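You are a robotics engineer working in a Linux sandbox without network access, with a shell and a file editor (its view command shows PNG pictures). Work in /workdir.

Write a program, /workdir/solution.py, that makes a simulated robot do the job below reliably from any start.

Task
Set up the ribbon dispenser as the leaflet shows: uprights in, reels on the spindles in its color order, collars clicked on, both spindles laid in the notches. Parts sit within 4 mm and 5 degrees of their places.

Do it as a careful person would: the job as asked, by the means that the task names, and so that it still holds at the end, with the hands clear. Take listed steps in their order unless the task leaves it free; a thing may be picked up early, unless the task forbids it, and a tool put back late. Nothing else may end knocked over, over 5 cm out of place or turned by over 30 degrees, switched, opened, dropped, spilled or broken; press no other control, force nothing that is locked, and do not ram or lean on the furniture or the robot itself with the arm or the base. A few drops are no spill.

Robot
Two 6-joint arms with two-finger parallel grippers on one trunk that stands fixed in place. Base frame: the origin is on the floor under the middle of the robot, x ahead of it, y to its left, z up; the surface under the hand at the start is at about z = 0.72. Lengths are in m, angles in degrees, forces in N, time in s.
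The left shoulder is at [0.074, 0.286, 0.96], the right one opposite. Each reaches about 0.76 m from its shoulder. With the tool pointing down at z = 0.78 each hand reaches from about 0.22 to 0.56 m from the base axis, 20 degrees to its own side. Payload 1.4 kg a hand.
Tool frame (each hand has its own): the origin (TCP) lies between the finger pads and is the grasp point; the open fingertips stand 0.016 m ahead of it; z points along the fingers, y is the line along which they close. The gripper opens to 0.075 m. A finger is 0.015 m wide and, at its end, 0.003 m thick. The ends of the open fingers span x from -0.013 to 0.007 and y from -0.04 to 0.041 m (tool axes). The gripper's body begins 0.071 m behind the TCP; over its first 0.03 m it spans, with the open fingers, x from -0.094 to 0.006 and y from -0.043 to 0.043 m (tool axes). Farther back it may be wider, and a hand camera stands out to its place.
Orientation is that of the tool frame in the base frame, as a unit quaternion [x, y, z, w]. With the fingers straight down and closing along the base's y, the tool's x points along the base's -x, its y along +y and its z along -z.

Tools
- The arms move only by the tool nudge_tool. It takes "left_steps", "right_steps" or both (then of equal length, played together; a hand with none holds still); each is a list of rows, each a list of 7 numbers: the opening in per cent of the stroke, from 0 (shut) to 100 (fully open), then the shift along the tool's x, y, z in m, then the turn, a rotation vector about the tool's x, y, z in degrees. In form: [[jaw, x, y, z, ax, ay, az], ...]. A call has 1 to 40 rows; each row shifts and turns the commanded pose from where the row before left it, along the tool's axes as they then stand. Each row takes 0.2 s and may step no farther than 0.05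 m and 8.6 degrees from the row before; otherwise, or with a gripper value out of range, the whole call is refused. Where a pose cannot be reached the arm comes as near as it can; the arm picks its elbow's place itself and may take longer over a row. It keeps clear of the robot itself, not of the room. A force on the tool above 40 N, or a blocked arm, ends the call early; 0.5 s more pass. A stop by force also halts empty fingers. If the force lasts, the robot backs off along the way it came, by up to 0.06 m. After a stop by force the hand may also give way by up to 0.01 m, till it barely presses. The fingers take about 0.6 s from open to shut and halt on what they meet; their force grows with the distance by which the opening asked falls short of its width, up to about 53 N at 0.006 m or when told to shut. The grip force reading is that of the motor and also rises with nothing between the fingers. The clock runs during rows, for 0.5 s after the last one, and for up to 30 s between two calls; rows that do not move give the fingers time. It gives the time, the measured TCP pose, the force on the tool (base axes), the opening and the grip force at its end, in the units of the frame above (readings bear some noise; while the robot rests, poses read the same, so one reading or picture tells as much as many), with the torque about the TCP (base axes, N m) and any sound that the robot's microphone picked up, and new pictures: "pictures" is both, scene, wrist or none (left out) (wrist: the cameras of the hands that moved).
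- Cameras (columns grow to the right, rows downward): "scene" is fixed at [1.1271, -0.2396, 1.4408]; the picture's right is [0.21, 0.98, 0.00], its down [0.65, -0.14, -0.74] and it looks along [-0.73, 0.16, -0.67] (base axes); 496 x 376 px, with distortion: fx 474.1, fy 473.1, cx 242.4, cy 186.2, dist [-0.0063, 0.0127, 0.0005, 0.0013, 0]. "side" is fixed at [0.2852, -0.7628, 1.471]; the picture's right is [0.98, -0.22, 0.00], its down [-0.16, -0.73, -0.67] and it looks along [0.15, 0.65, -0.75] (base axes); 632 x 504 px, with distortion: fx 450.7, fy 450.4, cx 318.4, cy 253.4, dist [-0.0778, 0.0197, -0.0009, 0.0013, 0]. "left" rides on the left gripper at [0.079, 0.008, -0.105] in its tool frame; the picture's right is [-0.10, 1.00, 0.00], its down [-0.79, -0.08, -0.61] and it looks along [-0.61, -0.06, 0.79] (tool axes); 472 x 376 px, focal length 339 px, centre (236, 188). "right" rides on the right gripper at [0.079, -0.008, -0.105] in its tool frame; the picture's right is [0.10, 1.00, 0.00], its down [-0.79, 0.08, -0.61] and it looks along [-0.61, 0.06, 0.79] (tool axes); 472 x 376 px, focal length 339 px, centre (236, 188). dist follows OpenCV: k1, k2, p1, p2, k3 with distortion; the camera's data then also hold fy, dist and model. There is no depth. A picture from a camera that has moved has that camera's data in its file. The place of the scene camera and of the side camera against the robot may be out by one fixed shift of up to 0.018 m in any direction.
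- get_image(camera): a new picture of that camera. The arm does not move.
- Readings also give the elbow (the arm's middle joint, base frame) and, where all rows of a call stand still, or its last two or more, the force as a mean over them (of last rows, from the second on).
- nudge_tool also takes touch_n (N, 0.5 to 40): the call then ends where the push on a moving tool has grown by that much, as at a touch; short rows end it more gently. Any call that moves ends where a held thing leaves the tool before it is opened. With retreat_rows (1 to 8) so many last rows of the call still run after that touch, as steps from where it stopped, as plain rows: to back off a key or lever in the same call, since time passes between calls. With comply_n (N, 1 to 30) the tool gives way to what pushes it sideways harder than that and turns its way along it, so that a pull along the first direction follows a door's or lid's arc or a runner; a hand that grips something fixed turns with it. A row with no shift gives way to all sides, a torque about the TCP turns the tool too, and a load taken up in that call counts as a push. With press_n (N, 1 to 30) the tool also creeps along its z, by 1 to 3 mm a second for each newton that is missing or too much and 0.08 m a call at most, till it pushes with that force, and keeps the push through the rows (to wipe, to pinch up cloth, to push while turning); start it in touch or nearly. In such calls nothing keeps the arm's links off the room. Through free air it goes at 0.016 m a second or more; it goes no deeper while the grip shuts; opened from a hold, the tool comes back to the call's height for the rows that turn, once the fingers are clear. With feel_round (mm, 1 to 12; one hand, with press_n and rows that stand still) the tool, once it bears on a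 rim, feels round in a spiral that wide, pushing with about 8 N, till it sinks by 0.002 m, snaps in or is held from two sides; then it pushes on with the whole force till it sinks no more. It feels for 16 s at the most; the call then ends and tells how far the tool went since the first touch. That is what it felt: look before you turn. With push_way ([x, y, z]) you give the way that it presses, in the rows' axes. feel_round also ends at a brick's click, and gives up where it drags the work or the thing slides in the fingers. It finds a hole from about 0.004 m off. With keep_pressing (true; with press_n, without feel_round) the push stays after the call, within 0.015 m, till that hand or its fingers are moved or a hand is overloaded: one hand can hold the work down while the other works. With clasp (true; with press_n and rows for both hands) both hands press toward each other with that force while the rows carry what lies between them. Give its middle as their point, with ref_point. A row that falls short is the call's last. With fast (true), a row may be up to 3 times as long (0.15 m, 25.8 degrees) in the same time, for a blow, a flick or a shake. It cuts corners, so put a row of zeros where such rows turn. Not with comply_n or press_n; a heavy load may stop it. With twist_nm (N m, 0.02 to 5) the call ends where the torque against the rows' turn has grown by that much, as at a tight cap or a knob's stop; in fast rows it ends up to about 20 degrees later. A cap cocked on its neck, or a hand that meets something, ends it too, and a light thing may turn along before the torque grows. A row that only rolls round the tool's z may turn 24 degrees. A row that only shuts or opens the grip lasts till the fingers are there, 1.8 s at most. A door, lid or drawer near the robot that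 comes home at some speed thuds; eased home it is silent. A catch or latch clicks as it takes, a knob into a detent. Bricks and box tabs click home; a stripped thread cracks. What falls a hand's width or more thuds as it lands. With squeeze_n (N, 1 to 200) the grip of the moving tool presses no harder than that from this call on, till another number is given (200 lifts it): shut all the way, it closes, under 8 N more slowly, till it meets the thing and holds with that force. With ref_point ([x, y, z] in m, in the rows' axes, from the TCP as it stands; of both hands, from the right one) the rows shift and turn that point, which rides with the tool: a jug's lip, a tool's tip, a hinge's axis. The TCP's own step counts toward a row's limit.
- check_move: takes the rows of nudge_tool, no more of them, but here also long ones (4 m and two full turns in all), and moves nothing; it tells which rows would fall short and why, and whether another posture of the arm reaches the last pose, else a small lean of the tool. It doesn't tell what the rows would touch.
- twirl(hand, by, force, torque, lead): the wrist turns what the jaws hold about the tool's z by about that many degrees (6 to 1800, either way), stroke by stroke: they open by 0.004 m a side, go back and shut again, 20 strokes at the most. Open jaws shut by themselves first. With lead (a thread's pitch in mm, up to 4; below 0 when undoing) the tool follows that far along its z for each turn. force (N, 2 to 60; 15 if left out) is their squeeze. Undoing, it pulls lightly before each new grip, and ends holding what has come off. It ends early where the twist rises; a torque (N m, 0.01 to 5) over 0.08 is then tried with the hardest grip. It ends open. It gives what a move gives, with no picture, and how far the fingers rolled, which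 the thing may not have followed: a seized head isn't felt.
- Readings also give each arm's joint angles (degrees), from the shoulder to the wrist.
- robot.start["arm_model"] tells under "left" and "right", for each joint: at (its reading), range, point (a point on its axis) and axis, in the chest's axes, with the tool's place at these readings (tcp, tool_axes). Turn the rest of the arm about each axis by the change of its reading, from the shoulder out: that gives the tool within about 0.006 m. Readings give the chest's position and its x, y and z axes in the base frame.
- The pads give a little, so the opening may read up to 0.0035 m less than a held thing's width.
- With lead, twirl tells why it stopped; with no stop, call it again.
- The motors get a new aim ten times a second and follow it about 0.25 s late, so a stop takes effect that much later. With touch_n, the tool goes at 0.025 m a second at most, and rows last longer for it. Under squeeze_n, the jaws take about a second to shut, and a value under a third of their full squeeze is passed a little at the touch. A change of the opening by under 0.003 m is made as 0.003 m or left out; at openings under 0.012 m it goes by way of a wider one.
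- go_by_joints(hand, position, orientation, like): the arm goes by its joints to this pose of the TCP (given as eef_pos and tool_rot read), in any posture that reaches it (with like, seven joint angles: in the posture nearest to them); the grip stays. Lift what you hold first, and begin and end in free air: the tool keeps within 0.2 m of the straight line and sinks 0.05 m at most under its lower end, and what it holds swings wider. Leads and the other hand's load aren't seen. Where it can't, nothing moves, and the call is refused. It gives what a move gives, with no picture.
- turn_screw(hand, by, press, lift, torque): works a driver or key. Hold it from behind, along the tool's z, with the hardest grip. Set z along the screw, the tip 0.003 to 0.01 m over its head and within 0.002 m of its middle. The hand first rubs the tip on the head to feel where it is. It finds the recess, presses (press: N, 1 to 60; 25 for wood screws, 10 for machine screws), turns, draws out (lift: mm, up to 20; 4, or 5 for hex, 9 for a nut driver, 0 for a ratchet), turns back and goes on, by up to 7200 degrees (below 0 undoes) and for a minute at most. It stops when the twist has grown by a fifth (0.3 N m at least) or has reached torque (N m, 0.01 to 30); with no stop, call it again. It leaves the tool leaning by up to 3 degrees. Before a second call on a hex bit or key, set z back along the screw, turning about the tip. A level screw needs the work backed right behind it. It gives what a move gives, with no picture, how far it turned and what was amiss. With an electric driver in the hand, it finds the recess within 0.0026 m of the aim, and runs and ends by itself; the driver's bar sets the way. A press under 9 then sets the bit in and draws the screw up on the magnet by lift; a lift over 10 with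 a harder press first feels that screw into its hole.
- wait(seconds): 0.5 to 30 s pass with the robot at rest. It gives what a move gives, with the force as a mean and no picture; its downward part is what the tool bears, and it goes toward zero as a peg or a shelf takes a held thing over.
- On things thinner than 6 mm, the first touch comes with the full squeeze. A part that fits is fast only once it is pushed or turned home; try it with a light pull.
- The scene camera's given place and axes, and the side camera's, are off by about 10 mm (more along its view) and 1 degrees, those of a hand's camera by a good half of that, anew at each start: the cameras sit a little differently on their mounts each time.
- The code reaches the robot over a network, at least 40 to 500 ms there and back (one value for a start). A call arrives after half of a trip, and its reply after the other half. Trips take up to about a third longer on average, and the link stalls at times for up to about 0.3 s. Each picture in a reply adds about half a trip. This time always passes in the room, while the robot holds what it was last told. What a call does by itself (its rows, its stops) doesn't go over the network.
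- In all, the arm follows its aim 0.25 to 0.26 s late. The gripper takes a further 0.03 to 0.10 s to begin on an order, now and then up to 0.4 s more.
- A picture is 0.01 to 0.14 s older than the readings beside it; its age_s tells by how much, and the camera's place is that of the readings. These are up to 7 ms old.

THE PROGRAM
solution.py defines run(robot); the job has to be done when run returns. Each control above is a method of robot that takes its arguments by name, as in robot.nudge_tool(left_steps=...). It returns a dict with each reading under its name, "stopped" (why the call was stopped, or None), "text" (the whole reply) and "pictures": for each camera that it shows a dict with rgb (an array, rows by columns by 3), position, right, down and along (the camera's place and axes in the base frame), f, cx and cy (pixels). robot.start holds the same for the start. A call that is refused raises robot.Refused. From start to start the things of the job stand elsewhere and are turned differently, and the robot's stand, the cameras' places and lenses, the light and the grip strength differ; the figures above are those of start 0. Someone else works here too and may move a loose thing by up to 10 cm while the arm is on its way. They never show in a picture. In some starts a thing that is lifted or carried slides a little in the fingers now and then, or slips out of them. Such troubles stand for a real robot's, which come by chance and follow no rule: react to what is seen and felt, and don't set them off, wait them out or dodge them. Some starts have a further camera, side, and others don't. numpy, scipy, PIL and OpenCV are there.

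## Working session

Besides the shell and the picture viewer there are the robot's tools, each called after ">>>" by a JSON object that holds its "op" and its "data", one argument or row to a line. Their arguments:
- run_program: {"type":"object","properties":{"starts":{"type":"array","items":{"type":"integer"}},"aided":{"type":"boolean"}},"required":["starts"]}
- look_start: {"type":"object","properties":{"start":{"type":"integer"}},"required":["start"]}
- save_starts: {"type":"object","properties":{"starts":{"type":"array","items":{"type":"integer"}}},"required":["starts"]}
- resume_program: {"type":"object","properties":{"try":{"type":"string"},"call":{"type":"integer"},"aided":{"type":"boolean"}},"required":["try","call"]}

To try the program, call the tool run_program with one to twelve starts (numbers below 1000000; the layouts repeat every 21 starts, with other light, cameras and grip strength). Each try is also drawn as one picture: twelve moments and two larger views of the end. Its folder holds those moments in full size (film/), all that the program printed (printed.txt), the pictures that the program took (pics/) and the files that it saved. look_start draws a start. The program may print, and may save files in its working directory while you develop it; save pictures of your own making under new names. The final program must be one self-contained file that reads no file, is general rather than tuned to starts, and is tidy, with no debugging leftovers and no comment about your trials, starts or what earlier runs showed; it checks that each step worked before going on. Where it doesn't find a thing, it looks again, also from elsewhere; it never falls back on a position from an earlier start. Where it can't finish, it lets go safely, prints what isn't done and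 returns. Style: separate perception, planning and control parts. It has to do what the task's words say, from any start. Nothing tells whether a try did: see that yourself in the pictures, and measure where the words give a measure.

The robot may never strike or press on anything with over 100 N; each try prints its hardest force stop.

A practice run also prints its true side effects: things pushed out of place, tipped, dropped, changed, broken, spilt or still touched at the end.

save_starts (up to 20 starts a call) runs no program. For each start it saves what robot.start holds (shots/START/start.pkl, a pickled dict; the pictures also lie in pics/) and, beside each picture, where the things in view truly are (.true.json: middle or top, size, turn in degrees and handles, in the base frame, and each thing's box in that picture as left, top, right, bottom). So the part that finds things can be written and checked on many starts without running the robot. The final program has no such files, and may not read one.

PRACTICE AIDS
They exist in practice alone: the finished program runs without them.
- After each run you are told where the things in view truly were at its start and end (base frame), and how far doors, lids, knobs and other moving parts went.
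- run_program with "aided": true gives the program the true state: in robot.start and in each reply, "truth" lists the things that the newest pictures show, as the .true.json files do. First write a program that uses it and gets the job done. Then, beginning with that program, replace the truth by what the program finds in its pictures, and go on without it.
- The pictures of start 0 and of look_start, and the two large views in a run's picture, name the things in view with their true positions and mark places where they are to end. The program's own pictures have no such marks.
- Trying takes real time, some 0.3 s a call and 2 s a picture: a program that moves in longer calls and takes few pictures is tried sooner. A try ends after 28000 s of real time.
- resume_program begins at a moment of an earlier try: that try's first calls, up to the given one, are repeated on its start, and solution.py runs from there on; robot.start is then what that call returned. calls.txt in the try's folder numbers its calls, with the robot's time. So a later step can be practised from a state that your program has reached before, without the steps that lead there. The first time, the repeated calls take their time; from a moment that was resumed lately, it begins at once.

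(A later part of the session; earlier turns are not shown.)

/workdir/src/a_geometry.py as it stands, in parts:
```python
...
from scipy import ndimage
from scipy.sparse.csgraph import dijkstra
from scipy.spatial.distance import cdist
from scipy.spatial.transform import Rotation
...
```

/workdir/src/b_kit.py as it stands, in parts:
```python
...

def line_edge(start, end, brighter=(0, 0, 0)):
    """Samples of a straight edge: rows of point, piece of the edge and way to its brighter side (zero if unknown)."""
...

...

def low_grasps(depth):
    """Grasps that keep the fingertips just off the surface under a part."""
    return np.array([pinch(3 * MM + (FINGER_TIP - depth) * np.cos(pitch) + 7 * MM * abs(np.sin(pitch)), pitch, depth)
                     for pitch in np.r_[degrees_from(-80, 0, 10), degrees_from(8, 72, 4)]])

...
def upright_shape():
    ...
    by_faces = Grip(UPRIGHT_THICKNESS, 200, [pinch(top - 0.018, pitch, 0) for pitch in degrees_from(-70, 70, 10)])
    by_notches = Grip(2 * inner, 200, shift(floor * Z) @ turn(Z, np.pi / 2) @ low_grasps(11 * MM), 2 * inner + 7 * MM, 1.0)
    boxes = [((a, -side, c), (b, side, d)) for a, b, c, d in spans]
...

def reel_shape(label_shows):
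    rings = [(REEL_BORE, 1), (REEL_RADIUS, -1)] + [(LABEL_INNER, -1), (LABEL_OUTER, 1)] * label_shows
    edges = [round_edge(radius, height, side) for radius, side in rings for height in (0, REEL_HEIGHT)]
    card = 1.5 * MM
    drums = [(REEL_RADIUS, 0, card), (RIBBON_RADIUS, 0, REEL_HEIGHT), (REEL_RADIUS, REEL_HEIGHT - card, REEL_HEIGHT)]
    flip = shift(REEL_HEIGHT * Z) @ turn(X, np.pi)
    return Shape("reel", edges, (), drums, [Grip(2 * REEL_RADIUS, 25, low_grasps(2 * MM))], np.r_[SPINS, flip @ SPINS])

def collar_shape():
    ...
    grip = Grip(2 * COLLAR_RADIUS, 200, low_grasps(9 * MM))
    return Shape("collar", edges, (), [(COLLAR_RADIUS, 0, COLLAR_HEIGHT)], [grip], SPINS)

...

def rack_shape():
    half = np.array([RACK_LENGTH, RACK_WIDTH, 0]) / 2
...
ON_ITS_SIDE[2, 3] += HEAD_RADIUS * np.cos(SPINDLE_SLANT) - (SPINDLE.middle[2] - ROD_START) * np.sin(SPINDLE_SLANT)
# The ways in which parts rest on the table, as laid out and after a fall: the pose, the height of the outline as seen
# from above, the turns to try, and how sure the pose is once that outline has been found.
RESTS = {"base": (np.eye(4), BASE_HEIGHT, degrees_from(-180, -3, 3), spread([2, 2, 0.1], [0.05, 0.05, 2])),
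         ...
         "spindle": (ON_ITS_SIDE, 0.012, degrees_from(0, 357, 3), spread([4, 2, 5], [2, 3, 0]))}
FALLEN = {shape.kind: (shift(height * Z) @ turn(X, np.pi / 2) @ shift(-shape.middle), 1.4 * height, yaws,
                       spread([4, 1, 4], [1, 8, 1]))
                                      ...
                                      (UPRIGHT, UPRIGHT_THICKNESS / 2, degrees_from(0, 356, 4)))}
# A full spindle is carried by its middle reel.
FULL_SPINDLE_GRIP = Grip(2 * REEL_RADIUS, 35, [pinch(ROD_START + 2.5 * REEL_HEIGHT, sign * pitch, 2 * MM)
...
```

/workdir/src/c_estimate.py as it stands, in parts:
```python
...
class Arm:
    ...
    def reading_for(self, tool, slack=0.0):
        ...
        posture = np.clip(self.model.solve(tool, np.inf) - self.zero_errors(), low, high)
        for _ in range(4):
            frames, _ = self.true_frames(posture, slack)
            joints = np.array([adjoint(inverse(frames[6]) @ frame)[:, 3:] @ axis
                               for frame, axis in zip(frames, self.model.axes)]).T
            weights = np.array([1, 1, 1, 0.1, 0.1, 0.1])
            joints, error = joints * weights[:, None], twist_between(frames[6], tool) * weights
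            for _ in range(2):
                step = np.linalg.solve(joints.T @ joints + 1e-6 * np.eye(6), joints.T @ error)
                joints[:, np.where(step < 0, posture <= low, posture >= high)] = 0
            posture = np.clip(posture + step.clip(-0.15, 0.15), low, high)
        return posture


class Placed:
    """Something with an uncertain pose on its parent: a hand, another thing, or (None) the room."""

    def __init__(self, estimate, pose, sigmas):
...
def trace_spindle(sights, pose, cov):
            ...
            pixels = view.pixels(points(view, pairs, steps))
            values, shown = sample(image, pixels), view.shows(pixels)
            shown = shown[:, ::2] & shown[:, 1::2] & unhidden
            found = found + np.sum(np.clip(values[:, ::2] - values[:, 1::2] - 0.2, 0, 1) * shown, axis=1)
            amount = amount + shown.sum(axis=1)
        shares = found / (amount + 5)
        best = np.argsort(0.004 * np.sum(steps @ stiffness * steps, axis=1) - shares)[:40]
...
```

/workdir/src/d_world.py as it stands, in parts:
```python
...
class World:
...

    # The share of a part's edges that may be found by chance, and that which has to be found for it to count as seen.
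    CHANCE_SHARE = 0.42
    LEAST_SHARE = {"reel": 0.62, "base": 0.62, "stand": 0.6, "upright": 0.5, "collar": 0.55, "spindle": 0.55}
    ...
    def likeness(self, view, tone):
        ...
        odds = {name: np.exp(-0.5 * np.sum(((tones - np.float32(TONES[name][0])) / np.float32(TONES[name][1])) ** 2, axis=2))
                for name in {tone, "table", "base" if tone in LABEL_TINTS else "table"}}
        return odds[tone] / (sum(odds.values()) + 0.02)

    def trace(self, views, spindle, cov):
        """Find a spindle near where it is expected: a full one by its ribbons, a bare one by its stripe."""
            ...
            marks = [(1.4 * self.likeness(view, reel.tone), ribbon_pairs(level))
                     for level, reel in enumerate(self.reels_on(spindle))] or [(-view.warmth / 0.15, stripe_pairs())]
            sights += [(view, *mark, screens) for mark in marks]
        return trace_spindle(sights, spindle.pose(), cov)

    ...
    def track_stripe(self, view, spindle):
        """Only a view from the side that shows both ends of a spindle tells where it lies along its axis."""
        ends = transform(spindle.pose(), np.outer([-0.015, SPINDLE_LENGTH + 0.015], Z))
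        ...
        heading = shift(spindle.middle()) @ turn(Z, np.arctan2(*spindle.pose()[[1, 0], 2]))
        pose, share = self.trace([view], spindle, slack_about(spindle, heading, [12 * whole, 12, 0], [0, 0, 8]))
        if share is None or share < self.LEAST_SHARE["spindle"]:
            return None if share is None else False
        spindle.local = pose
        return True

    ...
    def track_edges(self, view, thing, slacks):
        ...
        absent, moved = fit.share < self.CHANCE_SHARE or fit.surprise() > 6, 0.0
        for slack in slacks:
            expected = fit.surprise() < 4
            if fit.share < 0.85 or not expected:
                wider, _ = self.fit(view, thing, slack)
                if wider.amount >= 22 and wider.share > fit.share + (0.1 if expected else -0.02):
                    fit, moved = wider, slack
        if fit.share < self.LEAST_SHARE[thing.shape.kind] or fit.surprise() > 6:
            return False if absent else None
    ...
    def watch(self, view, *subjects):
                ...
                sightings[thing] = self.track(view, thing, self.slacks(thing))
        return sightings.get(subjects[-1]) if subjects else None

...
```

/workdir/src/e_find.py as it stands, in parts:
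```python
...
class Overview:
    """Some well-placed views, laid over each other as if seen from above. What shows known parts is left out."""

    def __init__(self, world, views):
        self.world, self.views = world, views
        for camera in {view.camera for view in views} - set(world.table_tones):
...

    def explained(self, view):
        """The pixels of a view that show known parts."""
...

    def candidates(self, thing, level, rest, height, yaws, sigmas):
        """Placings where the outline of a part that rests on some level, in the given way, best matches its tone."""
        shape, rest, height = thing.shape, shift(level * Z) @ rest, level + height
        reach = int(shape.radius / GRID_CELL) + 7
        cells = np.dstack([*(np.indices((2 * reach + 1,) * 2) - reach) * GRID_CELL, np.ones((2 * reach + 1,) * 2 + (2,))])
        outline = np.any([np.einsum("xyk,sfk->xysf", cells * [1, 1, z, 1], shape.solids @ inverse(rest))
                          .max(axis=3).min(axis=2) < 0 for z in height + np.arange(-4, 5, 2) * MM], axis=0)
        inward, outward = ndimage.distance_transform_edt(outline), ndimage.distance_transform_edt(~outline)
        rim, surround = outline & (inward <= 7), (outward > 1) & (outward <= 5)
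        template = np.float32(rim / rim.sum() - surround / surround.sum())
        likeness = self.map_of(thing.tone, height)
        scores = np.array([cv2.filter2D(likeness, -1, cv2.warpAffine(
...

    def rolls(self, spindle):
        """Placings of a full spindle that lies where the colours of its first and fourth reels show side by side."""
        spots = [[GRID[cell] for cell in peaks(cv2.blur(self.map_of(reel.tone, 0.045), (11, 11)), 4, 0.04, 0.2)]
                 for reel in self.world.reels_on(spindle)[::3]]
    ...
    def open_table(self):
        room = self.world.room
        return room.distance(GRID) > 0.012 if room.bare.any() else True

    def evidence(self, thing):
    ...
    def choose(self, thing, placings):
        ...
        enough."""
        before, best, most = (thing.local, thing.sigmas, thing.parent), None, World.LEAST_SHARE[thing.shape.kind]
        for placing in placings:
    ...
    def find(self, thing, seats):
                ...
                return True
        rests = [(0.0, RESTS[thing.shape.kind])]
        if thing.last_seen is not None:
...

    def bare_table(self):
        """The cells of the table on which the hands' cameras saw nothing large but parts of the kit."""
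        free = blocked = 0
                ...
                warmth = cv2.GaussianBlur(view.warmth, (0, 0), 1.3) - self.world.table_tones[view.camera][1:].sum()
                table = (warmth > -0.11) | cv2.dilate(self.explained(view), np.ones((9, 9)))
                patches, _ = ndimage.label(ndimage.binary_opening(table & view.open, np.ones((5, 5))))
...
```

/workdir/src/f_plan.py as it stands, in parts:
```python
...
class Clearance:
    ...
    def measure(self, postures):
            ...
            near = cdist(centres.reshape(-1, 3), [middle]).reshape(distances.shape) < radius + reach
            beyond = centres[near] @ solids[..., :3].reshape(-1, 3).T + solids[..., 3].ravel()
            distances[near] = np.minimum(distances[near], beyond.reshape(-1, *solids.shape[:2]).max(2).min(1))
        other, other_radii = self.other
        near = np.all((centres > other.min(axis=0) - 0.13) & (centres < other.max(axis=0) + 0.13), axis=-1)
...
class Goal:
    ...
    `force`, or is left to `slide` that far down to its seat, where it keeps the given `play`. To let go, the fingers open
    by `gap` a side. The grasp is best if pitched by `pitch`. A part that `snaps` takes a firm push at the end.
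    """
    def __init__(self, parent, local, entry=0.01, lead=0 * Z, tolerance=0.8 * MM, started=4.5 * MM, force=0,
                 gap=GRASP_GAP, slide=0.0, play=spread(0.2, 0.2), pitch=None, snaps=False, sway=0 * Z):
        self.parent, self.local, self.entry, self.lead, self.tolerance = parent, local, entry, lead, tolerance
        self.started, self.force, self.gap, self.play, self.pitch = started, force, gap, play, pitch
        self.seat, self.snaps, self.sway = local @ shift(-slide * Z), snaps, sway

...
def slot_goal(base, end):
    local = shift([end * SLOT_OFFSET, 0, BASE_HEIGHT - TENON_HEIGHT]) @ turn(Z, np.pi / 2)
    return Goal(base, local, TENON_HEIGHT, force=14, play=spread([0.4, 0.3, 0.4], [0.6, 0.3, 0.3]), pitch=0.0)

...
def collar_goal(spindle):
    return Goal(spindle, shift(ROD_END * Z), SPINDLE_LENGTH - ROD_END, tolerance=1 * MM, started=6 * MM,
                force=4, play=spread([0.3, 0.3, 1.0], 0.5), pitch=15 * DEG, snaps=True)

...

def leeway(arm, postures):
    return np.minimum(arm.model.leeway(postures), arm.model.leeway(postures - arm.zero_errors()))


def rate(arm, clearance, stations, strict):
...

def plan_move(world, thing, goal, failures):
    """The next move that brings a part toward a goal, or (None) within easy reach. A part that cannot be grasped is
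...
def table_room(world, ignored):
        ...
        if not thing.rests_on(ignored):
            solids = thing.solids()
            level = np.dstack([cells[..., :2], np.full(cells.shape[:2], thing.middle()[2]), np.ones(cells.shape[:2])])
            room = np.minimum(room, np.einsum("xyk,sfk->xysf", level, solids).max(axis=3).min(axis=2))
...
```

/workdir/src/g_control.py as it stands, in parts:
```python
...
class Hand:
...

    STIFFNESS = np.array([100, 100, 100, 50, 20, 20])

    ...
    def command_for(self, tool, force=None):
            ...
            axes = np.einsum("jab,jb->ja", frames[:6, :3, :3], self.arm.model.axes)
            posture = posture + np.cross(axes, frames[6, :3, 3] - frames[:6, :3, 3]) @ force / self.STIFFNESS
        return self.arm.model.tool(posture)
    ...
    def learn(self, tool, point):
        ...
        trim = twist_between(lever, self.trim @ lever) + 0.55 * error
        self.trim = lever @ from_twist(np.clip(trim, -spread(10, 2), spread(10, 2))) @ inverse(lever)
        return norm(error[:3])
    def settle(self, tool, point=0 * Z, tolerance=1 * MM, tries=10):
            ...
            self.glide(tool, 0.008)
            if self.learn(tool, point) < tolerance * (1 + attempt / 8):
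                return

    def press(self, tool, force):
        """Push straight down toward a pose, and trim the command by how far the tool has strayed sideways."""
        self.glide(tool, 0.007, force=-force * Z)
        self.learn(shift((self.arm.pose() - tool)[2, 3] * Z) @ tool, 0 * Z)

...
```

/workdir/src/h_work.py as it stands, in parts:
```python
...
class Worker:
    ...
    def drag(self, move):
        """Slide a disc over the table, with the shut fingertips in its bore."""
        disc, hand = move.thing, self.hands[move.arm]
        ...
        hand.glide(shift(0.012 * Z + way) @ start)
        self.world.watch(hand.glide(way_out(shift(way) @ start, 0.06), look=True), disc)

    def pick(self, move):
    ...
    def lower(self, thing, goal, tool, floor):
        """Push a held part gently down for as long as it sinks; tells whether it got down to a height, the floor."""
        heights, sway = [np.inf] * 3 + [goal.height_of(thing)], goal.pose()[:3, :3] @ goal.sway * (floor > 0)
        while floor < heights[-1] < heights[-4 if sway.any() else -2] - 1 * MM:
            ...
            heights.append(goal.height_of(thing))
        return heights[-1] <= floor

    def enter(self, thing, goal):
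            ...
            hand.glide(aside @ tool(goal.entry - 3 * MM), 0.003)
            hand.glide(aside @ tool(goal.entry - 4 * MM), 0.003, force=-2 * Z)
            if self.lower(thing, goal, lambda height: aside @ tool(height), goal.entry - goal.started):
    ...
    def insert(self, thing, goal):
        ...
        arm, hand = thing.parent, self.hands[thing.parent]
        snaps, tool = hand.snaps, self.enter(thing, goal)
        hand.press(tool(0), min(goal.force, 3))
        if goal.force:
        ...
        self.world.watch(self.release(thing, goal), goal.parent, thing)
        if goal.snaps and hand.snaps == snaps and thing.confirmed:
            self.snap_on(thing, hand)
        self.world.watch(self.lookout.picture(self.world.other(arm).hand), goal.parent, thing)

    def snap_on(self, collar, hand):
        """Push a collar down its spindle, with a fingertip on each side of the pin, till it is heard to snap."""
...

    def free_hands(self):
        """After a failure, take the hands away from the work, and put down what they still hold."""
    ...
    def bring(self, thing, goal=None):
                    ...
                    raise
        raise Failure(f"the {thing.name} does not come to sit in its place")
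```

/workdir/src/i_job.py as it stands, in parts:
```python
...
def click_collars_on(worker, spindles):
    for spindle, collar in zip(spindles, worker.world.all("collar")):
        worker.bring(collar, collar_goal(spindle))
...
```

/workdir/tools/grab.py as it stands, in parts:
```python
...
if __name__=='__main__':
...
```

View /workdir/v/a.jpg

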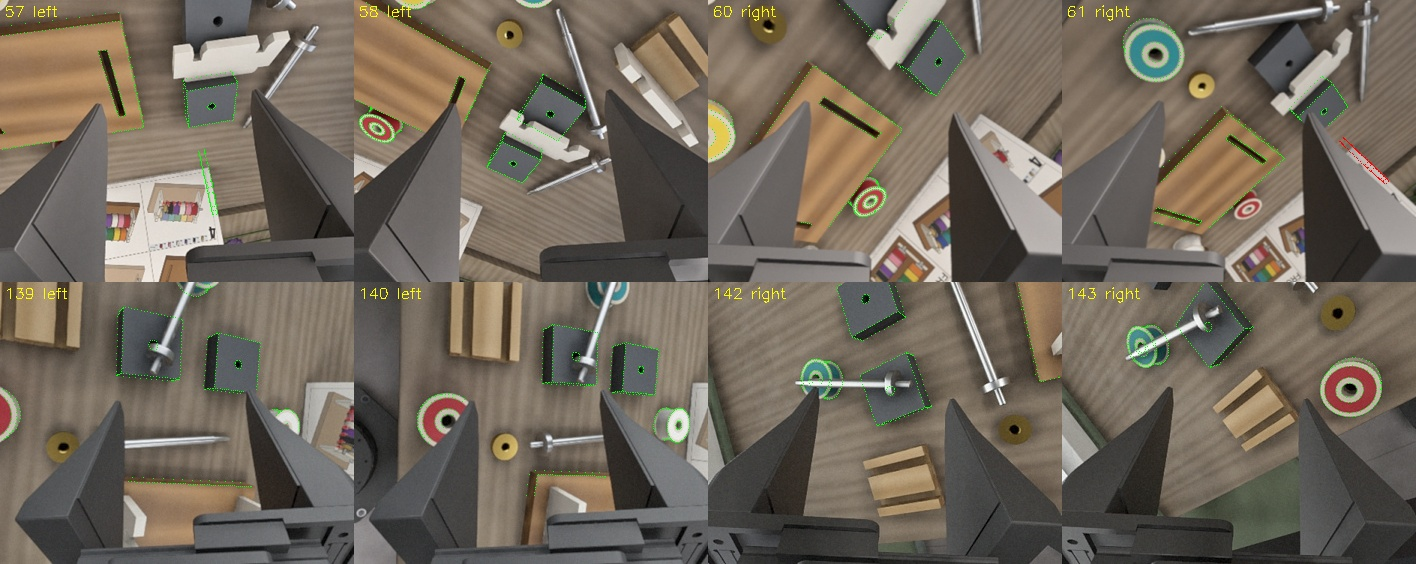

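```bash
cd /workdir; for r in 90 92 93; do awk '/PLAN spindle w58/{f=1;printf "\n"} f&&/HEIGHT spindle/{s=$0;sub(/.*\[/,"",s);sub(/\]/,"",s);split(s,a," ");printf "(%.0f %.0f %.0f)",a[1],a[2],a[3]} f&&/DONE|BLOCK/{printf "%s",$0}' runs/019_start$r/dev.txt; done; echo; python3 - <<'E'
import glob,re,collections,numpy as np
T=collections.defaultdict(list);F=collections.defaultdict(list)
for f in glob.glob('runs/01[5-9]*/dev.txt')+glob.glob('/tmp/fk/dev5*.txt'):
  for l in open(f):
    m=re.match(r'  EVID (?:\w+ )?(\w+) \[.*?\] (\d\.\d\d) (?:err\[(.*?)\])?',l)
    if m and m[1]!='stand':
      e=np.linalg.norm([float(x) for x in m[3].split()]) if m[3] else 99
      (T if e<14 else F)[m[1]].append(float(m[2]))
for k in T:print(k,'true',sorted(T[k])[:12],len(T[k]),'false',sorted(F[k])[-12:])
E
python3 tools/grab.py runs/019_start93 plan_route x /tmp/g/nw93.pkl | tail -1
```

```text
(-4 -2 -8)(-3 -4 -15)(-2 0 -29)(-2 -1 -35)(-0 -2 -37)(-0 -1 -38)(-0 -1 -38)(0 -1 -37)DONE spindle [-0.6 -0.5  2.4  0.1  0.3 -0. ]
(-2 0 -6)(-4 -2 -15)(-2 2 -27)(-1 -3 -32)(-0 -2 -33)(-0 -2 -35)(-0 -2 -35)(-0 -2 -35)(-1 -1 -34)DONE spindle [0.4 0.5 1.  0.  0.  0.1]DONE spindle [ 1.2  1.2  3.5  0.2  0.5 -0.1]DONE spindle [ 0.1  1.3  2.1  0.1 -0.1  0. ]

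(-4 -0 -6)(-4 -2 -15)(-2 2 -26)(-2 -3 -33)(-2 -2 -34)(0 -1 -36)(-0 -1 -36)(-0 -1 -36)(0 -1 -35)DONE spindle [ 0.3  0.6  0.8 -0.2  0.1  0. ]
(-1 0 -3)(-2 -2 -10)(-2 2 -20)(-1 -3 -27)(-1 3 -30)(-1 2 -30)(-1 1 -30)(-1 1 -30)(-1 1 -30)DONE spindle [0.6 0.1 1.1 0.  0.3 0. ]DONE spindle [-0.5  0.8  1.1 -0.1 -0.   0. ]DONE spindle [-0.1  0.4  0.6 -0.2  0.3  0. ]
(-6 1 -8)(-6 -2 -10)(-0 -1 -13)(-6 -1 -18)(2 -0 -20)(-5 1 -28)(-1 -2 -30)(-0 -0 -31)(-0 -0 -31)(-0 -0 -31)DONE spindle [ 1.4 -0.7  1.4  0.3  0.2 -0. ]




base true [0.92, 0.94, 0.95, 0.95, 0.96, 0.96, 0.96, 0.97, 0.97, 0.97, 0.97, 0.97] 26 false []
upright true [0.76, 0.76, 0.77, 0.77, 0.78, 0.78, 0.8, 0.8, 0.81, 0.81, 0.82, 0.82] 64 false [0.56, 0.57, 0.58, 0.59, 0.59, 0.59, 0.59, 0.6, 0.6, 0.63, 0.69, 0.69]
collar true [0.61, 0.66, 0.71, 0.72, 0.78, 0.78, 0.78, 0.79, 0.8, 0.8, 0.81, 0.83] 33 false [0.88, 0.88, 0.88, 0.89, 0.89, 0.89, 0.9, 0.9, 0.9, 0.91, 0.92, 0.92]
spindle true [0.09, 0.1, 0.1, 0.1, 0.11, 0.13, 0.17, 0.18, 0.23, 0.25, 0.25, 0.26] 70 false [0.36, 0.39, 0.42, 0.42, 0.54, 0.63, 0.67, 0.68, 0.77, 0.81, 0.86, 0.93]
reel true [0.89, 0.91, 0.96, 0.97] 4 false [0.31, 0.31, 0.33, 0.33, 0.33, 0.34, 0.34, 0.35, 0.35, 0.36, 0.36, 0.37]
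saved at 179
```

```bash
cd /workdir; ./ed <<'E'
sub('a','from scipy.sparse.csgraph import dijkstra\n','from scipy.optimize import lsq_linear\n')
between('c','''        for _ in range(4):
            frames, _ = self.true_frames(posture, slack)''','''

class Placed''','''        weights = np.array([1, 1, 1, 0.1, 0.1, 0.1])
        for stride in (0.15, 0.15, 0.08, 0.04, 0.02):
            frames, _ = self.true_frames(posture, slack)
            joints = np.array([adjoint(inverse(frames[6]) @ frame)[:, 3:] @ axis * weights
                               for frame, axis in zip(frames, self.model.axes)]).T
            bounds = np.maximum(low - posture, -stride), np.minimum(high - posture, stride)
            posture = posture + lsq_linear(joints, twist_between(frames[6], tool) * weights, bounds, "bvls").x
        return posture
''')
# kit
between('b','FALLEN = {','# A full spindle is carried','')
sub('b','''# The ways in which parts rest on the table, as laid out and after a fall: the pose, the height of the outline as seen
# from above, the turns to try, and how sure the pose is once that outline has been found.''','''# The ways in which parts are laid out on the table: the pose, the height of the outline as seen from above, the turns
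# to try, and how sure the pose is once that outline has been found.''')
sub('b','''@ turn(Z, np.pi / 2) @ low_grasps(11 * MM), 2 * inner + 7 * MM, 1.0)''','''@ turn(Z, np.pi / 2) @ low_grasps(13 * MM, degrees_from(-90, 90, 10)),
                      2 * inner + 7 * MM, 1.0)''')
sub('b','''def low_grasps(depth):''','''def low_grasps(depth, pitches=np.r_[degrees_from(-80, 0, 10), degrees_from(8, 72, 4)]):''')
sub('b','''for pitch in np.r_[degrees_from(-80, 0, 10), degrees_from(8, 72, 4)]])''','''for pitch in pitches])''')
sub('b','''    flip = shift(REEL_HEIGHT * Z) @ turn(X, np.pi)
    return Shape("reel", edges, (), drums, [Grip(2 * REEL_RADIUS, 25, low_grasps(2 * MM))], np.r_[SPINS, flip @ SPINS])''','''    return Shape("reel", edges, (), drums, [Grip(2 * REEL_RADIUS, 25, low_grasps(2 * MM))], disc_symmetries(REEL_HEIGHT))''')
sub('b','''[grip], SPINS)''','''[grip], disc_symmetries(COLLAR_HEIGHT))''')
sub('b','''def reel_shape(''','''def disc_symmetries(height):
    return np.r_[SPINS, shift(height * Z) @ turn(X, np.pi) @ SPINS]


def reel_shape(''')
sub('b','''    edges = [round_edge(radius, height, side) for radius, side in rings for height in (0, REEL_HEIGHT)]''','''    edges = [round_edge(radius, top * REEL_HEIGHT, top * side) for radius, side in rings for top in (0, 1)]''')
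sub('b','''def rack_shape(''','''def push_grip():
    """A fingertip set on a collar on each side of the spindle's pin."""
    grasps = []
    for pitch in degrees_from(0, 45, 5):
        tool = pinch(0, pitch, 0)
        low, high = sorted(transform(tool, FINGER_OUTLINE[3:5] * [1, 0, 1]), key=lambda corner: corner[2])
        grasps.append(shift(COLLAR_HEIGHT * Z - low - (high - low) * [0.3, 0.3, 0]) @ tool)
    return Grip(2 * PIN_RADIUS, 200, grasps, 2 * PIN_RADIUS + 6 * MM)


def rack_shape(''')
# world
sub('d','''    def trace(self, views, spindle, cov):''','''    def explained(self, view, but=()):
        """The pixels of a view that show known parts."""
        mask = np.zeros(view.rgb.shape[:2], np.uint8)
        for thing in self.things:
            points = transform(inverse(view.pose()) @ thing.pose(), thing.shape.fixed_edges[:, :3])
            if thing not in but and angle_between(points, Z).max() < 70 * DEG:
                cv2.fillConvexPoly(mask, cv2.convexHull(view.project(points).round().astype(np.int32)), 1)
        return cv2.dilate(mask, np.ones((3, 3)))

    def wood(self, view, but=()):
        """The pixels of a view that should show the table or the base, but for the given parts and the lost ones."""
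        wood, camera = self.explained(view, [*but, *self.all("base")]) == 0, view.pose()
        if not self.room.bare.any():
            return wood
        flat = (np.dstack(np.indices(wood.shape)[::-1]) - view.centre) / view.focal
        rays = flat @ camera[:3, :2].T + camera[:3, 2]
        spots = camera[:3, 3] + rays * (TABLE - camera[2, 3]) / np.minimum(rays[..., 2:], -1e-3)
        cells = (spots - Room.CORNER)[..., 1::-1] / Room.CELL
        return wood & (sample(np.uint8(self.room.bare), cells, cv2.INTER_NEAREST, cv2.BORDER_CONSTANT) > 0)

    def trace(self, views, spindle, cov):''')
sub('d','''                     for level, reel in enumerate(self.reels_on(spindle))] or [(-view.warmth / 0.15, stripe_pairs())]
''','''                     for level, reel in enumerate(self.reels_on(spindle))]
            marks = marks or [(np.where(self.wood(view, [spindle]), -view.warmth / 0.15, np.nan), stripe_pairs())]
''')
sub('c','''            values, shown = sample(image, pixels), view.shows(pixels)
            shown = shown[:, ::2] & shown[:, 1::2] & unhidden
            found = found + np.sum(np.clip(values[:, ::2] - values[:, 1::2] - 0.2, 0, 1) * shown, axis=1)
            amount = amount + shown.sum(axis=1)
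''','''            values = np.where(view.shows(pixels), sample(image, pixels), np.nan)
            contrasts = np.clip(values[:, ::2] - values[:, 1::2] - 0.2, 0, 1)[:, unhidden]
            found, amount = found + np.nansum(contrasts, axis=1), amount + np.isfinite(contrasts).sum(axis=1)
''')
sub('d','''tells where it lies along its axis."""''','''tells where it lies along its axis, and so
        counts as a sighting."""''')
sub('d','[12 * whole, 12, 0]','[18 * whole, 12, 0]')
sub('d','''        spindle.local = pose
        return True''','''        spindle.local = pose
        return True if whole else None''')
sub('d','''        for slack in slacks:
            expected''','''        for slack, margin in zip(slacks, (0.1, 0.14, 0.18)):
            expected''')
sub('d','(0.1 if expected else -0.02)','(margin if expected else -0.02)')
sub('d','''        if fit.share < self.LEAST_SHARE[thing.shape.kind] or fit.surprise() > 6:''','''        least = self.HELD_SHARE if thing.parent in self.arms else self.LEAST_SHARE[thing.shape.kind]
        if fit.share < least or fit.surprise() > 6:''')
sub('d','''by chance, and that which has to be found for it to count as seen.
    CHANCE_SHARE = 0.42''','''by chance, and that which has to be found for it to count as seen:
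    # in a hand that feels it, and elsewhere.
    CHANCE_SHARE, HELD_SHARE = 0.42, 0.52''')
sub('d','''        return sightings.get(subjects[-1]) if subjects else None''','''        verdicts = [seen for thing, seen in sightings.items() if seen is not None
                    and (thing is subjects[-1] or (thing.parent is subjects[-1] and not lies_full(thing.parent)))]
        return any(verdicts) if verdicts else None''')
# finder
between('e','    def explained(self, view):','    def candidates(','''    def map_of(self, tone, points, unseen=0.0):
        """How much a certain tone shows at each of some rows of points, from 0 to 1."""
        total, weight = np.full(points.shape[:2], 0.1 * unseen), 0.1
        for view in self.views:
            pixels, sights = view.pixels(points), view.pose()[:3, 3] - points
            telling = sample(view.open * self.world.wood(view), pixels, cv2.INTER_NEAREST, cv2.BORDER_CONSTANT)
            weights = (sights[..., 2] / norm(sights)) ** 3 * telling
            total += weights * sample(self.world.likeness(view, tone), pixels)
            weight += weights
        return np.float32(total / weight)

''')
sub('e','''    def candidates(self, thing, level, rest, height, yaws, sigmas):
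        """Placings where the outline of a part that rests on some level, in the given way, best matches its tone."""
        shape, rest, height = thing.shape, shift(level * Z) @ rest, level + height
''','''    def rests(self, thing):
        """Placings where the outline of a part that rests as it was laid out best matches its tone."""
        shape, (rest, height, yaws, sigmas) = thing.shape, RESTS[thing.shape.kind]
''')
sub('e','self.map_of(thing.tone, height)','self.map_of(thing.tone, GRID + height * Z)')
sub('e','self.map_of(reel.tone, 0.045)','self.map_of(reel.tone, GRID + 0.045 * Z)')
sub('e','''    def rolls(self, spindle):''','''    def tumbles(self, thing):
        """Placings, turned any way, in which a fallen part's body best fills the space where its tone shows."""
        cell, dice, shape = 2 * GRID_CELL, np.random.default_rng(0), thing.shape
        space = GRID[::2, ::2, None] + np.outer(np.arange(0, 0.11, cell), Z)
        tone = self.map_of(thing.tone, space.reshape(len(space), -1, 3), 0.35).reshape(space.shape[:3])
        body = dice.uniform(-shape.radius, shape.radius, (50000, 3))
        body = body[distance_from(shape.solids, body + shape.middle) < 0][:120]

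        def fill(places, turns):
            points = places[:, None] + body @ turns.swapaxes(1, 2) - space[0, 0, 0]
            return ndimage.map_coordinates(tone, np.moveaxis(points, -1, 0) / cell, order=1).mean(axis=1)

        odds = np.clip(ndimage.gaussian_filter(tone, 1).ravel() - 0.4, 1e-3, 1) ** 3
        turns = Rotation.from_quat(dice.standard_normal((20000, 4))).as_matrix()
        places = dice.choice(space.reshape(-1, 3), len(turns), p=odds / odds.sum())
        places -= np.einsum("nab,nb->na", turns, dice.choice(body, len(turns)))
        kept = np.argsort(-fill(places, turns))[:400]
        places, turns, scores = places[kept], turns[kept], fill(places[kept], turns[kept])
        for step in np.geomspace(8 * MM, 0.7 * MM, 120):
            moved = places + dice.normal(0, step, places.shape)
            turned = Rotation.from_rotvec(dice.normal(0, step / shape.radius, places.shape)).as_matrix() @ turns
            trial = fill(moved, turned)
            better = trial > scores
            places[better], turns[better], scores[better] = moved[better], turned[better], trial[better]
        poses = shift(places)
        poses[:, :3, :3] = turns
        for _ in range(8):
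            best = scores.argmax()
            scores[(norm(places - places[best]) < 0.012) & (turns[:, :, 2] @ turns[best, :, 2] > 0.94)] = 0
            yield poses[best] @ shift(-shape.middle), spread(3, 0.25 / shape.radius), None

    def rolls(self, spindle):''')
between('e','        rests = [(0.0, RESTS','''
    def bare_table''','''        return self.choose(thing, self.rests(thing)) or self.choose(thing, list(self.tumbles(thing)))
''')
sub('e','cv2.dilate(self.explained(view)','cv2.dilate(self.world.explained(view)')
sub('e','''None, World.LEAST_SHARE[thing.shape.kind]''','''None, self.LEAST_SHARE[thing.shape.kind]''')
sub('e','''What shows known parts is left out."""
''','''What shows known parts is left out."""

    LEAST_SHARE = {**World.LEAST_SHARE, "upright": 0.66}
''')
between('e','''        cells = np.dstack([*(np.indices''','''        inward, outward''','''        offsets = np.arange(-reach, reach + 1) * GRID_CELL
        cells = np.stack(np.meshgrid(offsets, offsets, height + np.arange(-4, 5, 2) * MM, indexing="ij"), axis=-1)
        outline = distance_from(shape.solids @ inverse(rest), cells).min(axis=2) < 0
''')
sub('b','''def line_edge(''','''def distance_from(solids, points):
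    """About how far points are from the nearest of some solids; below zero inside it."""
    beyond = points @ solids[..., :3].reshape(-1, 3).T + solids[..., 3].ravel()
    return beyond.reshape(points.shape[:-1] + solids.shape[:2]).max(axis=-1).min(axis=-1)


def line_edge(''')
sub('d','''{tone, "table", "base" if tone in LABEL_TINTS else "table"}''','''{tone, "table", "base"}''')
# planning
sub('f','''            beyond = centres[near] @ solids[..., :3].reshape(-1, 3).T + solids[..., 3].ravel()
            distances[near] = np.minimum(distances[near], beyond.reshape(-1, *solids.shape[:2]).max(2).min(1))
''','''            distances[near] = np.minimum(distances[near], distance_from(solids, centres[near]))
''')
between('f','''            solids = thing.solids()
''','''    return room
''','''            room = np.minimum(room, distance_from(thing.solids(), cells + (thing.middle()[2] - TABLE) * Z))
''')
sub('f','''def leeway(arm, postures):
    return np.minimum(arm.model.leeway(postures), arm.model.leeway(postures - arm.zero_errors()))''','''def leeway(arm, postures):
    """The leeway of true postures, and of those that the motors read in them."""
    as_read = arm.model.solve(shift(-arm.errors[:3]) @ arm.model.tool(postures)) - arm.zero_errors()
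    return np.minimum(arm.model.leeway(postures), arm.model.leeway(as_read))''')
sub('f','''def plan_move(''','''def plan_push(world, collar, goal, failures):
    """The way to set a hand's fingertips on a collar that sits on its spindle. After failures, the choice is varied."""
    grip, dice = push_grip(), np.random.default_rng(failures)
    move = max(Move(collar, goal, arm, grip, rate_grasps(world, arm, collar, goal, grip) + 6 * goal.liking(grip.grasps)
                    - dice.random(len(collar.shape.symmetries)) * 0.1 * failures) for arm in world.arms)
    if not move:
        raise Failure("a collar cannot be reached to push it home")
    return move


def plan_move(''')
sub('f',''' The grasp is best if pitched by `pitch`. A part that `snaps` takes a firm push at the end.''',''' The grasp is best if pitched by `pitch`.''')
sub('f','''pitch=None, snaps=False, sway''','''pitch=None, sway''')
sub('f','''self.seat, self.snaps, self.sway = local @ shift(-slide * Z), snaps, sway''','''self.seat, self.sway = local @ shift(-slide * Z), sway''')
sub('f',''', snaps=True)''',''')''')
sub('f','force=14','force=12')
# control
sub('g','''    STIFFNESS = np.array([100, 100, 100, 50, 20, 20])''','''    STIFFNESS, FRICTION = np.array([85, 85, 85, 11, 11, 11]), np.array([0, 0, 0, 0.25, 0.25, 0.25])''')
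sub('g','''            posture = posture + np.cross(axes, frames[6, :3, 3] - frames[:6, :3, 3]) @ force / self.STIFFNESS''','''            torques = np.cross(axes, transform(frames[6], 0.01 * Z) - frames[:6, :3, 3]) @ force
            posture = posture + (torques - self.FRICTION * np.tanh(torques / 0.3)) / self.STIFFNESS''')
sub('g','-spread(10, 2), spread(10, 2)','-spread(16, 4), spread(16, 4)')
sub('g','''            if self.learn(tool, point) < tolerance * (1 + attempt / 8):
                return
''','''            lack = self.learn(tool, point)
            if lack < tolerance * (1 + attempt / 8):
                return
            if attempt >= 2 and lack > 0.012:
                raise Failure(f"the {self.arm.hand} hand does not get to its place")
''')
sub('g','''has strayed sideways."""
        self.glide(tool, 0.007, force=-force * Z)
        self.learn(''','''has strayed sideways; returns
        how far that was."""
        self.glide(tool, 0.007, force=-force * Z)
        return self.learn(''')
sub('h','''        self.world.watch(hand.glide(way_out(shift(way) @ start, 0.06), look=True), disc)
''','''        if self.world.watch(hand.glide(way_out(shift(way) @ start, 0.06), look=True), disc) is False:
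            hand.settle(shift(5 * MM * Z + way) @ start, tolerance=3 * MM)
            hand.set_opening(2 * REEL_BORE)
            hand.glide(way_out(shift(way) @ start, 0.06))
''')
sub('h','''with the shut fingertips in its bore."""''','''with the shut fingertips in its bore. If it does not show afterwards, it may be
        wedged on them, and is shed just over the table."""''')
between('h','''        heights, sway =''','''        return heights[-1] <= floor''','''        heights, sway = [np.inf] * 4 + [goal.height_of(thing)], goal.pose()[:3, :3] @ goal.sway * (floor > 0)
        ways = itertools.cycle([-sway, sway, np.cross(Z, sway), np.cross(sway, Z)])
        while floor < heights[-1] < heights[-5 if sway.any() else -2] - 1 * MM:
            aside = shift(next(ways) * min(len(heights) / 5, 2))
            self.hands[thing.parent].glide(aside @ tool(heights[-1] - 4 * MM), 0.003, force=-2.8 * Z)
            heights.append(goal.height_of(thing))
''')
sub('h','force=-2 * Z','force=-1.7 * Z')
sub('h','''        snaps, tool = hand.snaps, self.enter(thing, goal)
        hand.press(tool(0), min(goal.force, 3))''','''        tool = self.enter(thing, goal)
        hand.press(tool(0), min(goal.force, 2.5))''')
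sub('h','''        if goal.snaps and hand.snaps == snaps and thing.confirmed:
            self.snap_on(thing, hand)
''','')
between('h','    def snap_on(','    def free_hands','''    def push(self, move):
        """Push a collar down its spindle, harder and harder, till it is heard to snap or the spindle begins to lean."""
        collar, hand, snaps = move.thing, self.hands[move.arm], self.snaps()
        self.approach(move)
        hand.settle(shift(4 * MM * Z) @ move.tool())
        for force in (3, 6, 10, 14, 17, 20, 23, 26, 29):
            if hand.press(move.tool(), force) > 7 * MM or self.snaps() > snaps:
                break
        hand.trim = np.eye(4)
        hand.glide(shift(2 * MM * Z) @ move.tool(), 0.007)
        hand.set_opening(collar.grip.opening(GRASP_GAP))
        self.world.watch(hand.glide(way_out(move.tool(), 0.05), look=True), collar)

    def snaps(self):
        return sum(hand.snaps for hand in self.hands.values())

''')
sub('h','''does not come to sit in its place")
''','''does not come to sit in its place")

    def click_on(self, collar, goal):
        """Put a collar on its spindle, and push it till it has been heard to snap."""
        snaps = self.snaps()
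        for failures in range(7):
            self.bring(collar, goal)
            if self.snaps() > snaps:
                return
            try:
                self.push(plan_push(self.world, collar, goal, failures))
            except Failure as failure:
                print("Setback:", failure)
        raise Failure("a collar does not click")
''')
sub('i','worker.bring(collar, collar_goal(spindle))','worker.click_on(collar, collar_goal(spindle))')
E
python3 tools/grab.py runs/019_start89 Lookout.find_lost 58 /tmp/g/fall89.pkl | tail -1 & python3 tools/grab.py runs/019_start99 Lookout.find_lost 140 /tmp/g/fall99.pkl | tail -1; wait; cat tools/t30.py; cat > tools/t43.py <<'E'
from grab import *
import time
G=module(log='/dev/stdout');globals().update({k:v for k,v in G.items() if k not in('print','__name__')})
for p in sys.argv[1:]:
  w,o=restore(G,p)[:2]
  for t in w.lost():t0=time.time();print(o.find(t,[]),'%.0fs'%(time.time()-t0),true_error(t),flush=True)
E
python3 tools/t43.py /tmp/g/fall*.pkl | grep -v "^    see"
```

```text
2464 solution.py
saved at 61
saved at 143
from grab import *
import time
G=module();globals().update({k:v for k,v in G.items() if k not in('print','__name__')})
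def why(c,q):
    ce,r=place_balls(c.model.frames(q),c.balls),c.balls[:,4];o={}
    m=c.balls[:,0]>=2
    o['room']=(c.room.distance(ce)-r)[m].min();o['table']=(ce[:,2]-TABLE-r)[m].min();o['other']=((cdist(ce,c.other[0])-c.other[1]).min(1)-r)[m].min()
    o['all']=c(q[None])[0];return {k:round(v*1e3) for k,v in o.items()}
for p in sys.argv[1:]:
    w,arm,goal,op=restore(G,p);c=Clearance(w,arm,op);s=arm.model.solve(arm.pose())
    print(p,s/DEG,why(c,s),goal/DEG,why(c,goal),'other',w.other(arm).stance.posture/DEG)
    t=time.time()
    try:r=plan_route(w,arm,goal,op);print(len(r),'len %.2f'%norm(np.diff(r,axis=0)*JOINT_LEVERS).sum(),'%.1fs'%(time.time()-t))
    except NoWay:print('none %.1fs'%(time.time()-t))
  EVID upright [734. 284. 765.] 0.38 
  EVID upright [758. 288. 765.] 0.53 
  EVID upright [714. 282. 765.] 0.34 
  EVID upright [462. 244. 765.] 0.20 
  EVID upright [694. 278. 765.] 0.25 
  EVID upright [494.4 288.4 773.6] 0.39 
  EVID upright [499.1 298.3 768.7] 0.46 err[-25.9  -9.7  25.7] tilt59/64
  EVID upright [508.2 308.1 750. ] 0.75 err[-16.8   0.1   7. ] tilt59/46
  EVID upright [493.6 284.7 773.5] 0.62 
  EVID upright [494.7 288.  772.4] 0.47 
  EVID upright [508.6 303.3 755.6] 0.33 err[-16.4  -4.7  12.6] tilt59/56
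  EVID upright [496.8 300.7 771.7] 0.66 
  EVID upright [497.  313.3 767.2] 0.41 err[-28.    5.3  24.2] tilt59/122
True 4s err[-12.9  -1.7   0.2] tilt59/60
  EVID spindle [828.  248.  730.9] 0.00 
  EVID spindle [727.1 229.4 774. ] 0.00 
  EVID spindle [737.1 230.5 766.6] 0.00 
  EVID spindle [701.7 225.3 787.7] 0.00 
  EVID spindle [715.8 228.6 775.4] 0.79 
  EVID spindle [738.1 230.7 760.1] 0.00 
  EVID spindle [717.5 227.6 773.9] 0.00 
  EVID spindle [756.  233.3 755.2] 0.74 
  EVID spindle [688.1 224.5 789.2] 0.00 
True 5s 
```

```bash
cd /workdir && wc -l src/* && ls tools runs | head -100 && ls /tmp/g /tmp/w 2>/dev/null
```

```text
   209 src/a_geometry.py
   241 src/b_kit.py
   471 src/c_estimate.py
   306 src/d_world.py
    76 src/dev.py
   235 src/e_find.py
   437 src/f_plan.py
   124 src/g_control.py
   307 src/h_work.py
    58 src/i_job.py
  2464 total
runs:
003_start9
004_start0
005_start20
005_start4
006_start11
006_start20
006_start3
006_start8
007_start3
008_start3
009_start3
010_start3
011_start3
012_start42
012_start43
012_start45
012_start48
012_start49
012_start51
012_start53
012_start54
012_start55
012_start56
012_start57
012_start59
013_start43
013_start49
014_start44
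014_start46
014_start50
014_start52
014_start58
014_start60
014_start61
014_start62
015_start44
016_start63
016_start65
016_start67
016_start69
016_start71
016_start77
016_start80
016_start82
017_start69
018_start69
019_start86
019_start88
019_start89
019_start90
019_start92
019_start93
019_start98
019_start99

tools:
all.sh
ba.py
both.sh
cal0.py
cal1.py
cal2.py
cal3.py
cal4.py
cm.py
d.sh
dg.py
ds1.py
ds2.py
dv.py
fake.py
fing.pkl
fing.py
grab.py
ideal.py
km.py
leaf.py
mont.py
pv.py
seg.sh
show.py
snap.py
sub.py
t1.py
t10.py
t11.py
t12.py
t13.py
t14.py
t15.py
t16.py
t17.py
t18.py
t19.py
t2.py
t20.py
t21.py
t22.py
t23.py
/tmp/g:
fall89.pkl
fall99.pkl
fs65.pkl
fs67.pkl
fs69.pkl
fs82.pkl
ims.pkl
nw44.pkl
nw50.pkl
nw52.pkl
nw58.pkl
nw71.pkl
nw93.pkl
tr44.pkl
tr46.pkl
tr50.pkl
tr52.pkl
tr58.pkl
tr60.pkl
tr61.pkl
tr62.pkl

/tmp/w:
0.pkl
1.pkl
10.pkl
11.pkl
12.pkl
13.pkl
14.pkl
15.pkl
16.pkl
17.pkl
18.pkl
19.pkl
2.pkl
20.pkl
3.pkl
4.pkl
6.pkl
7.pkl
8.pkl
9.pkl
```

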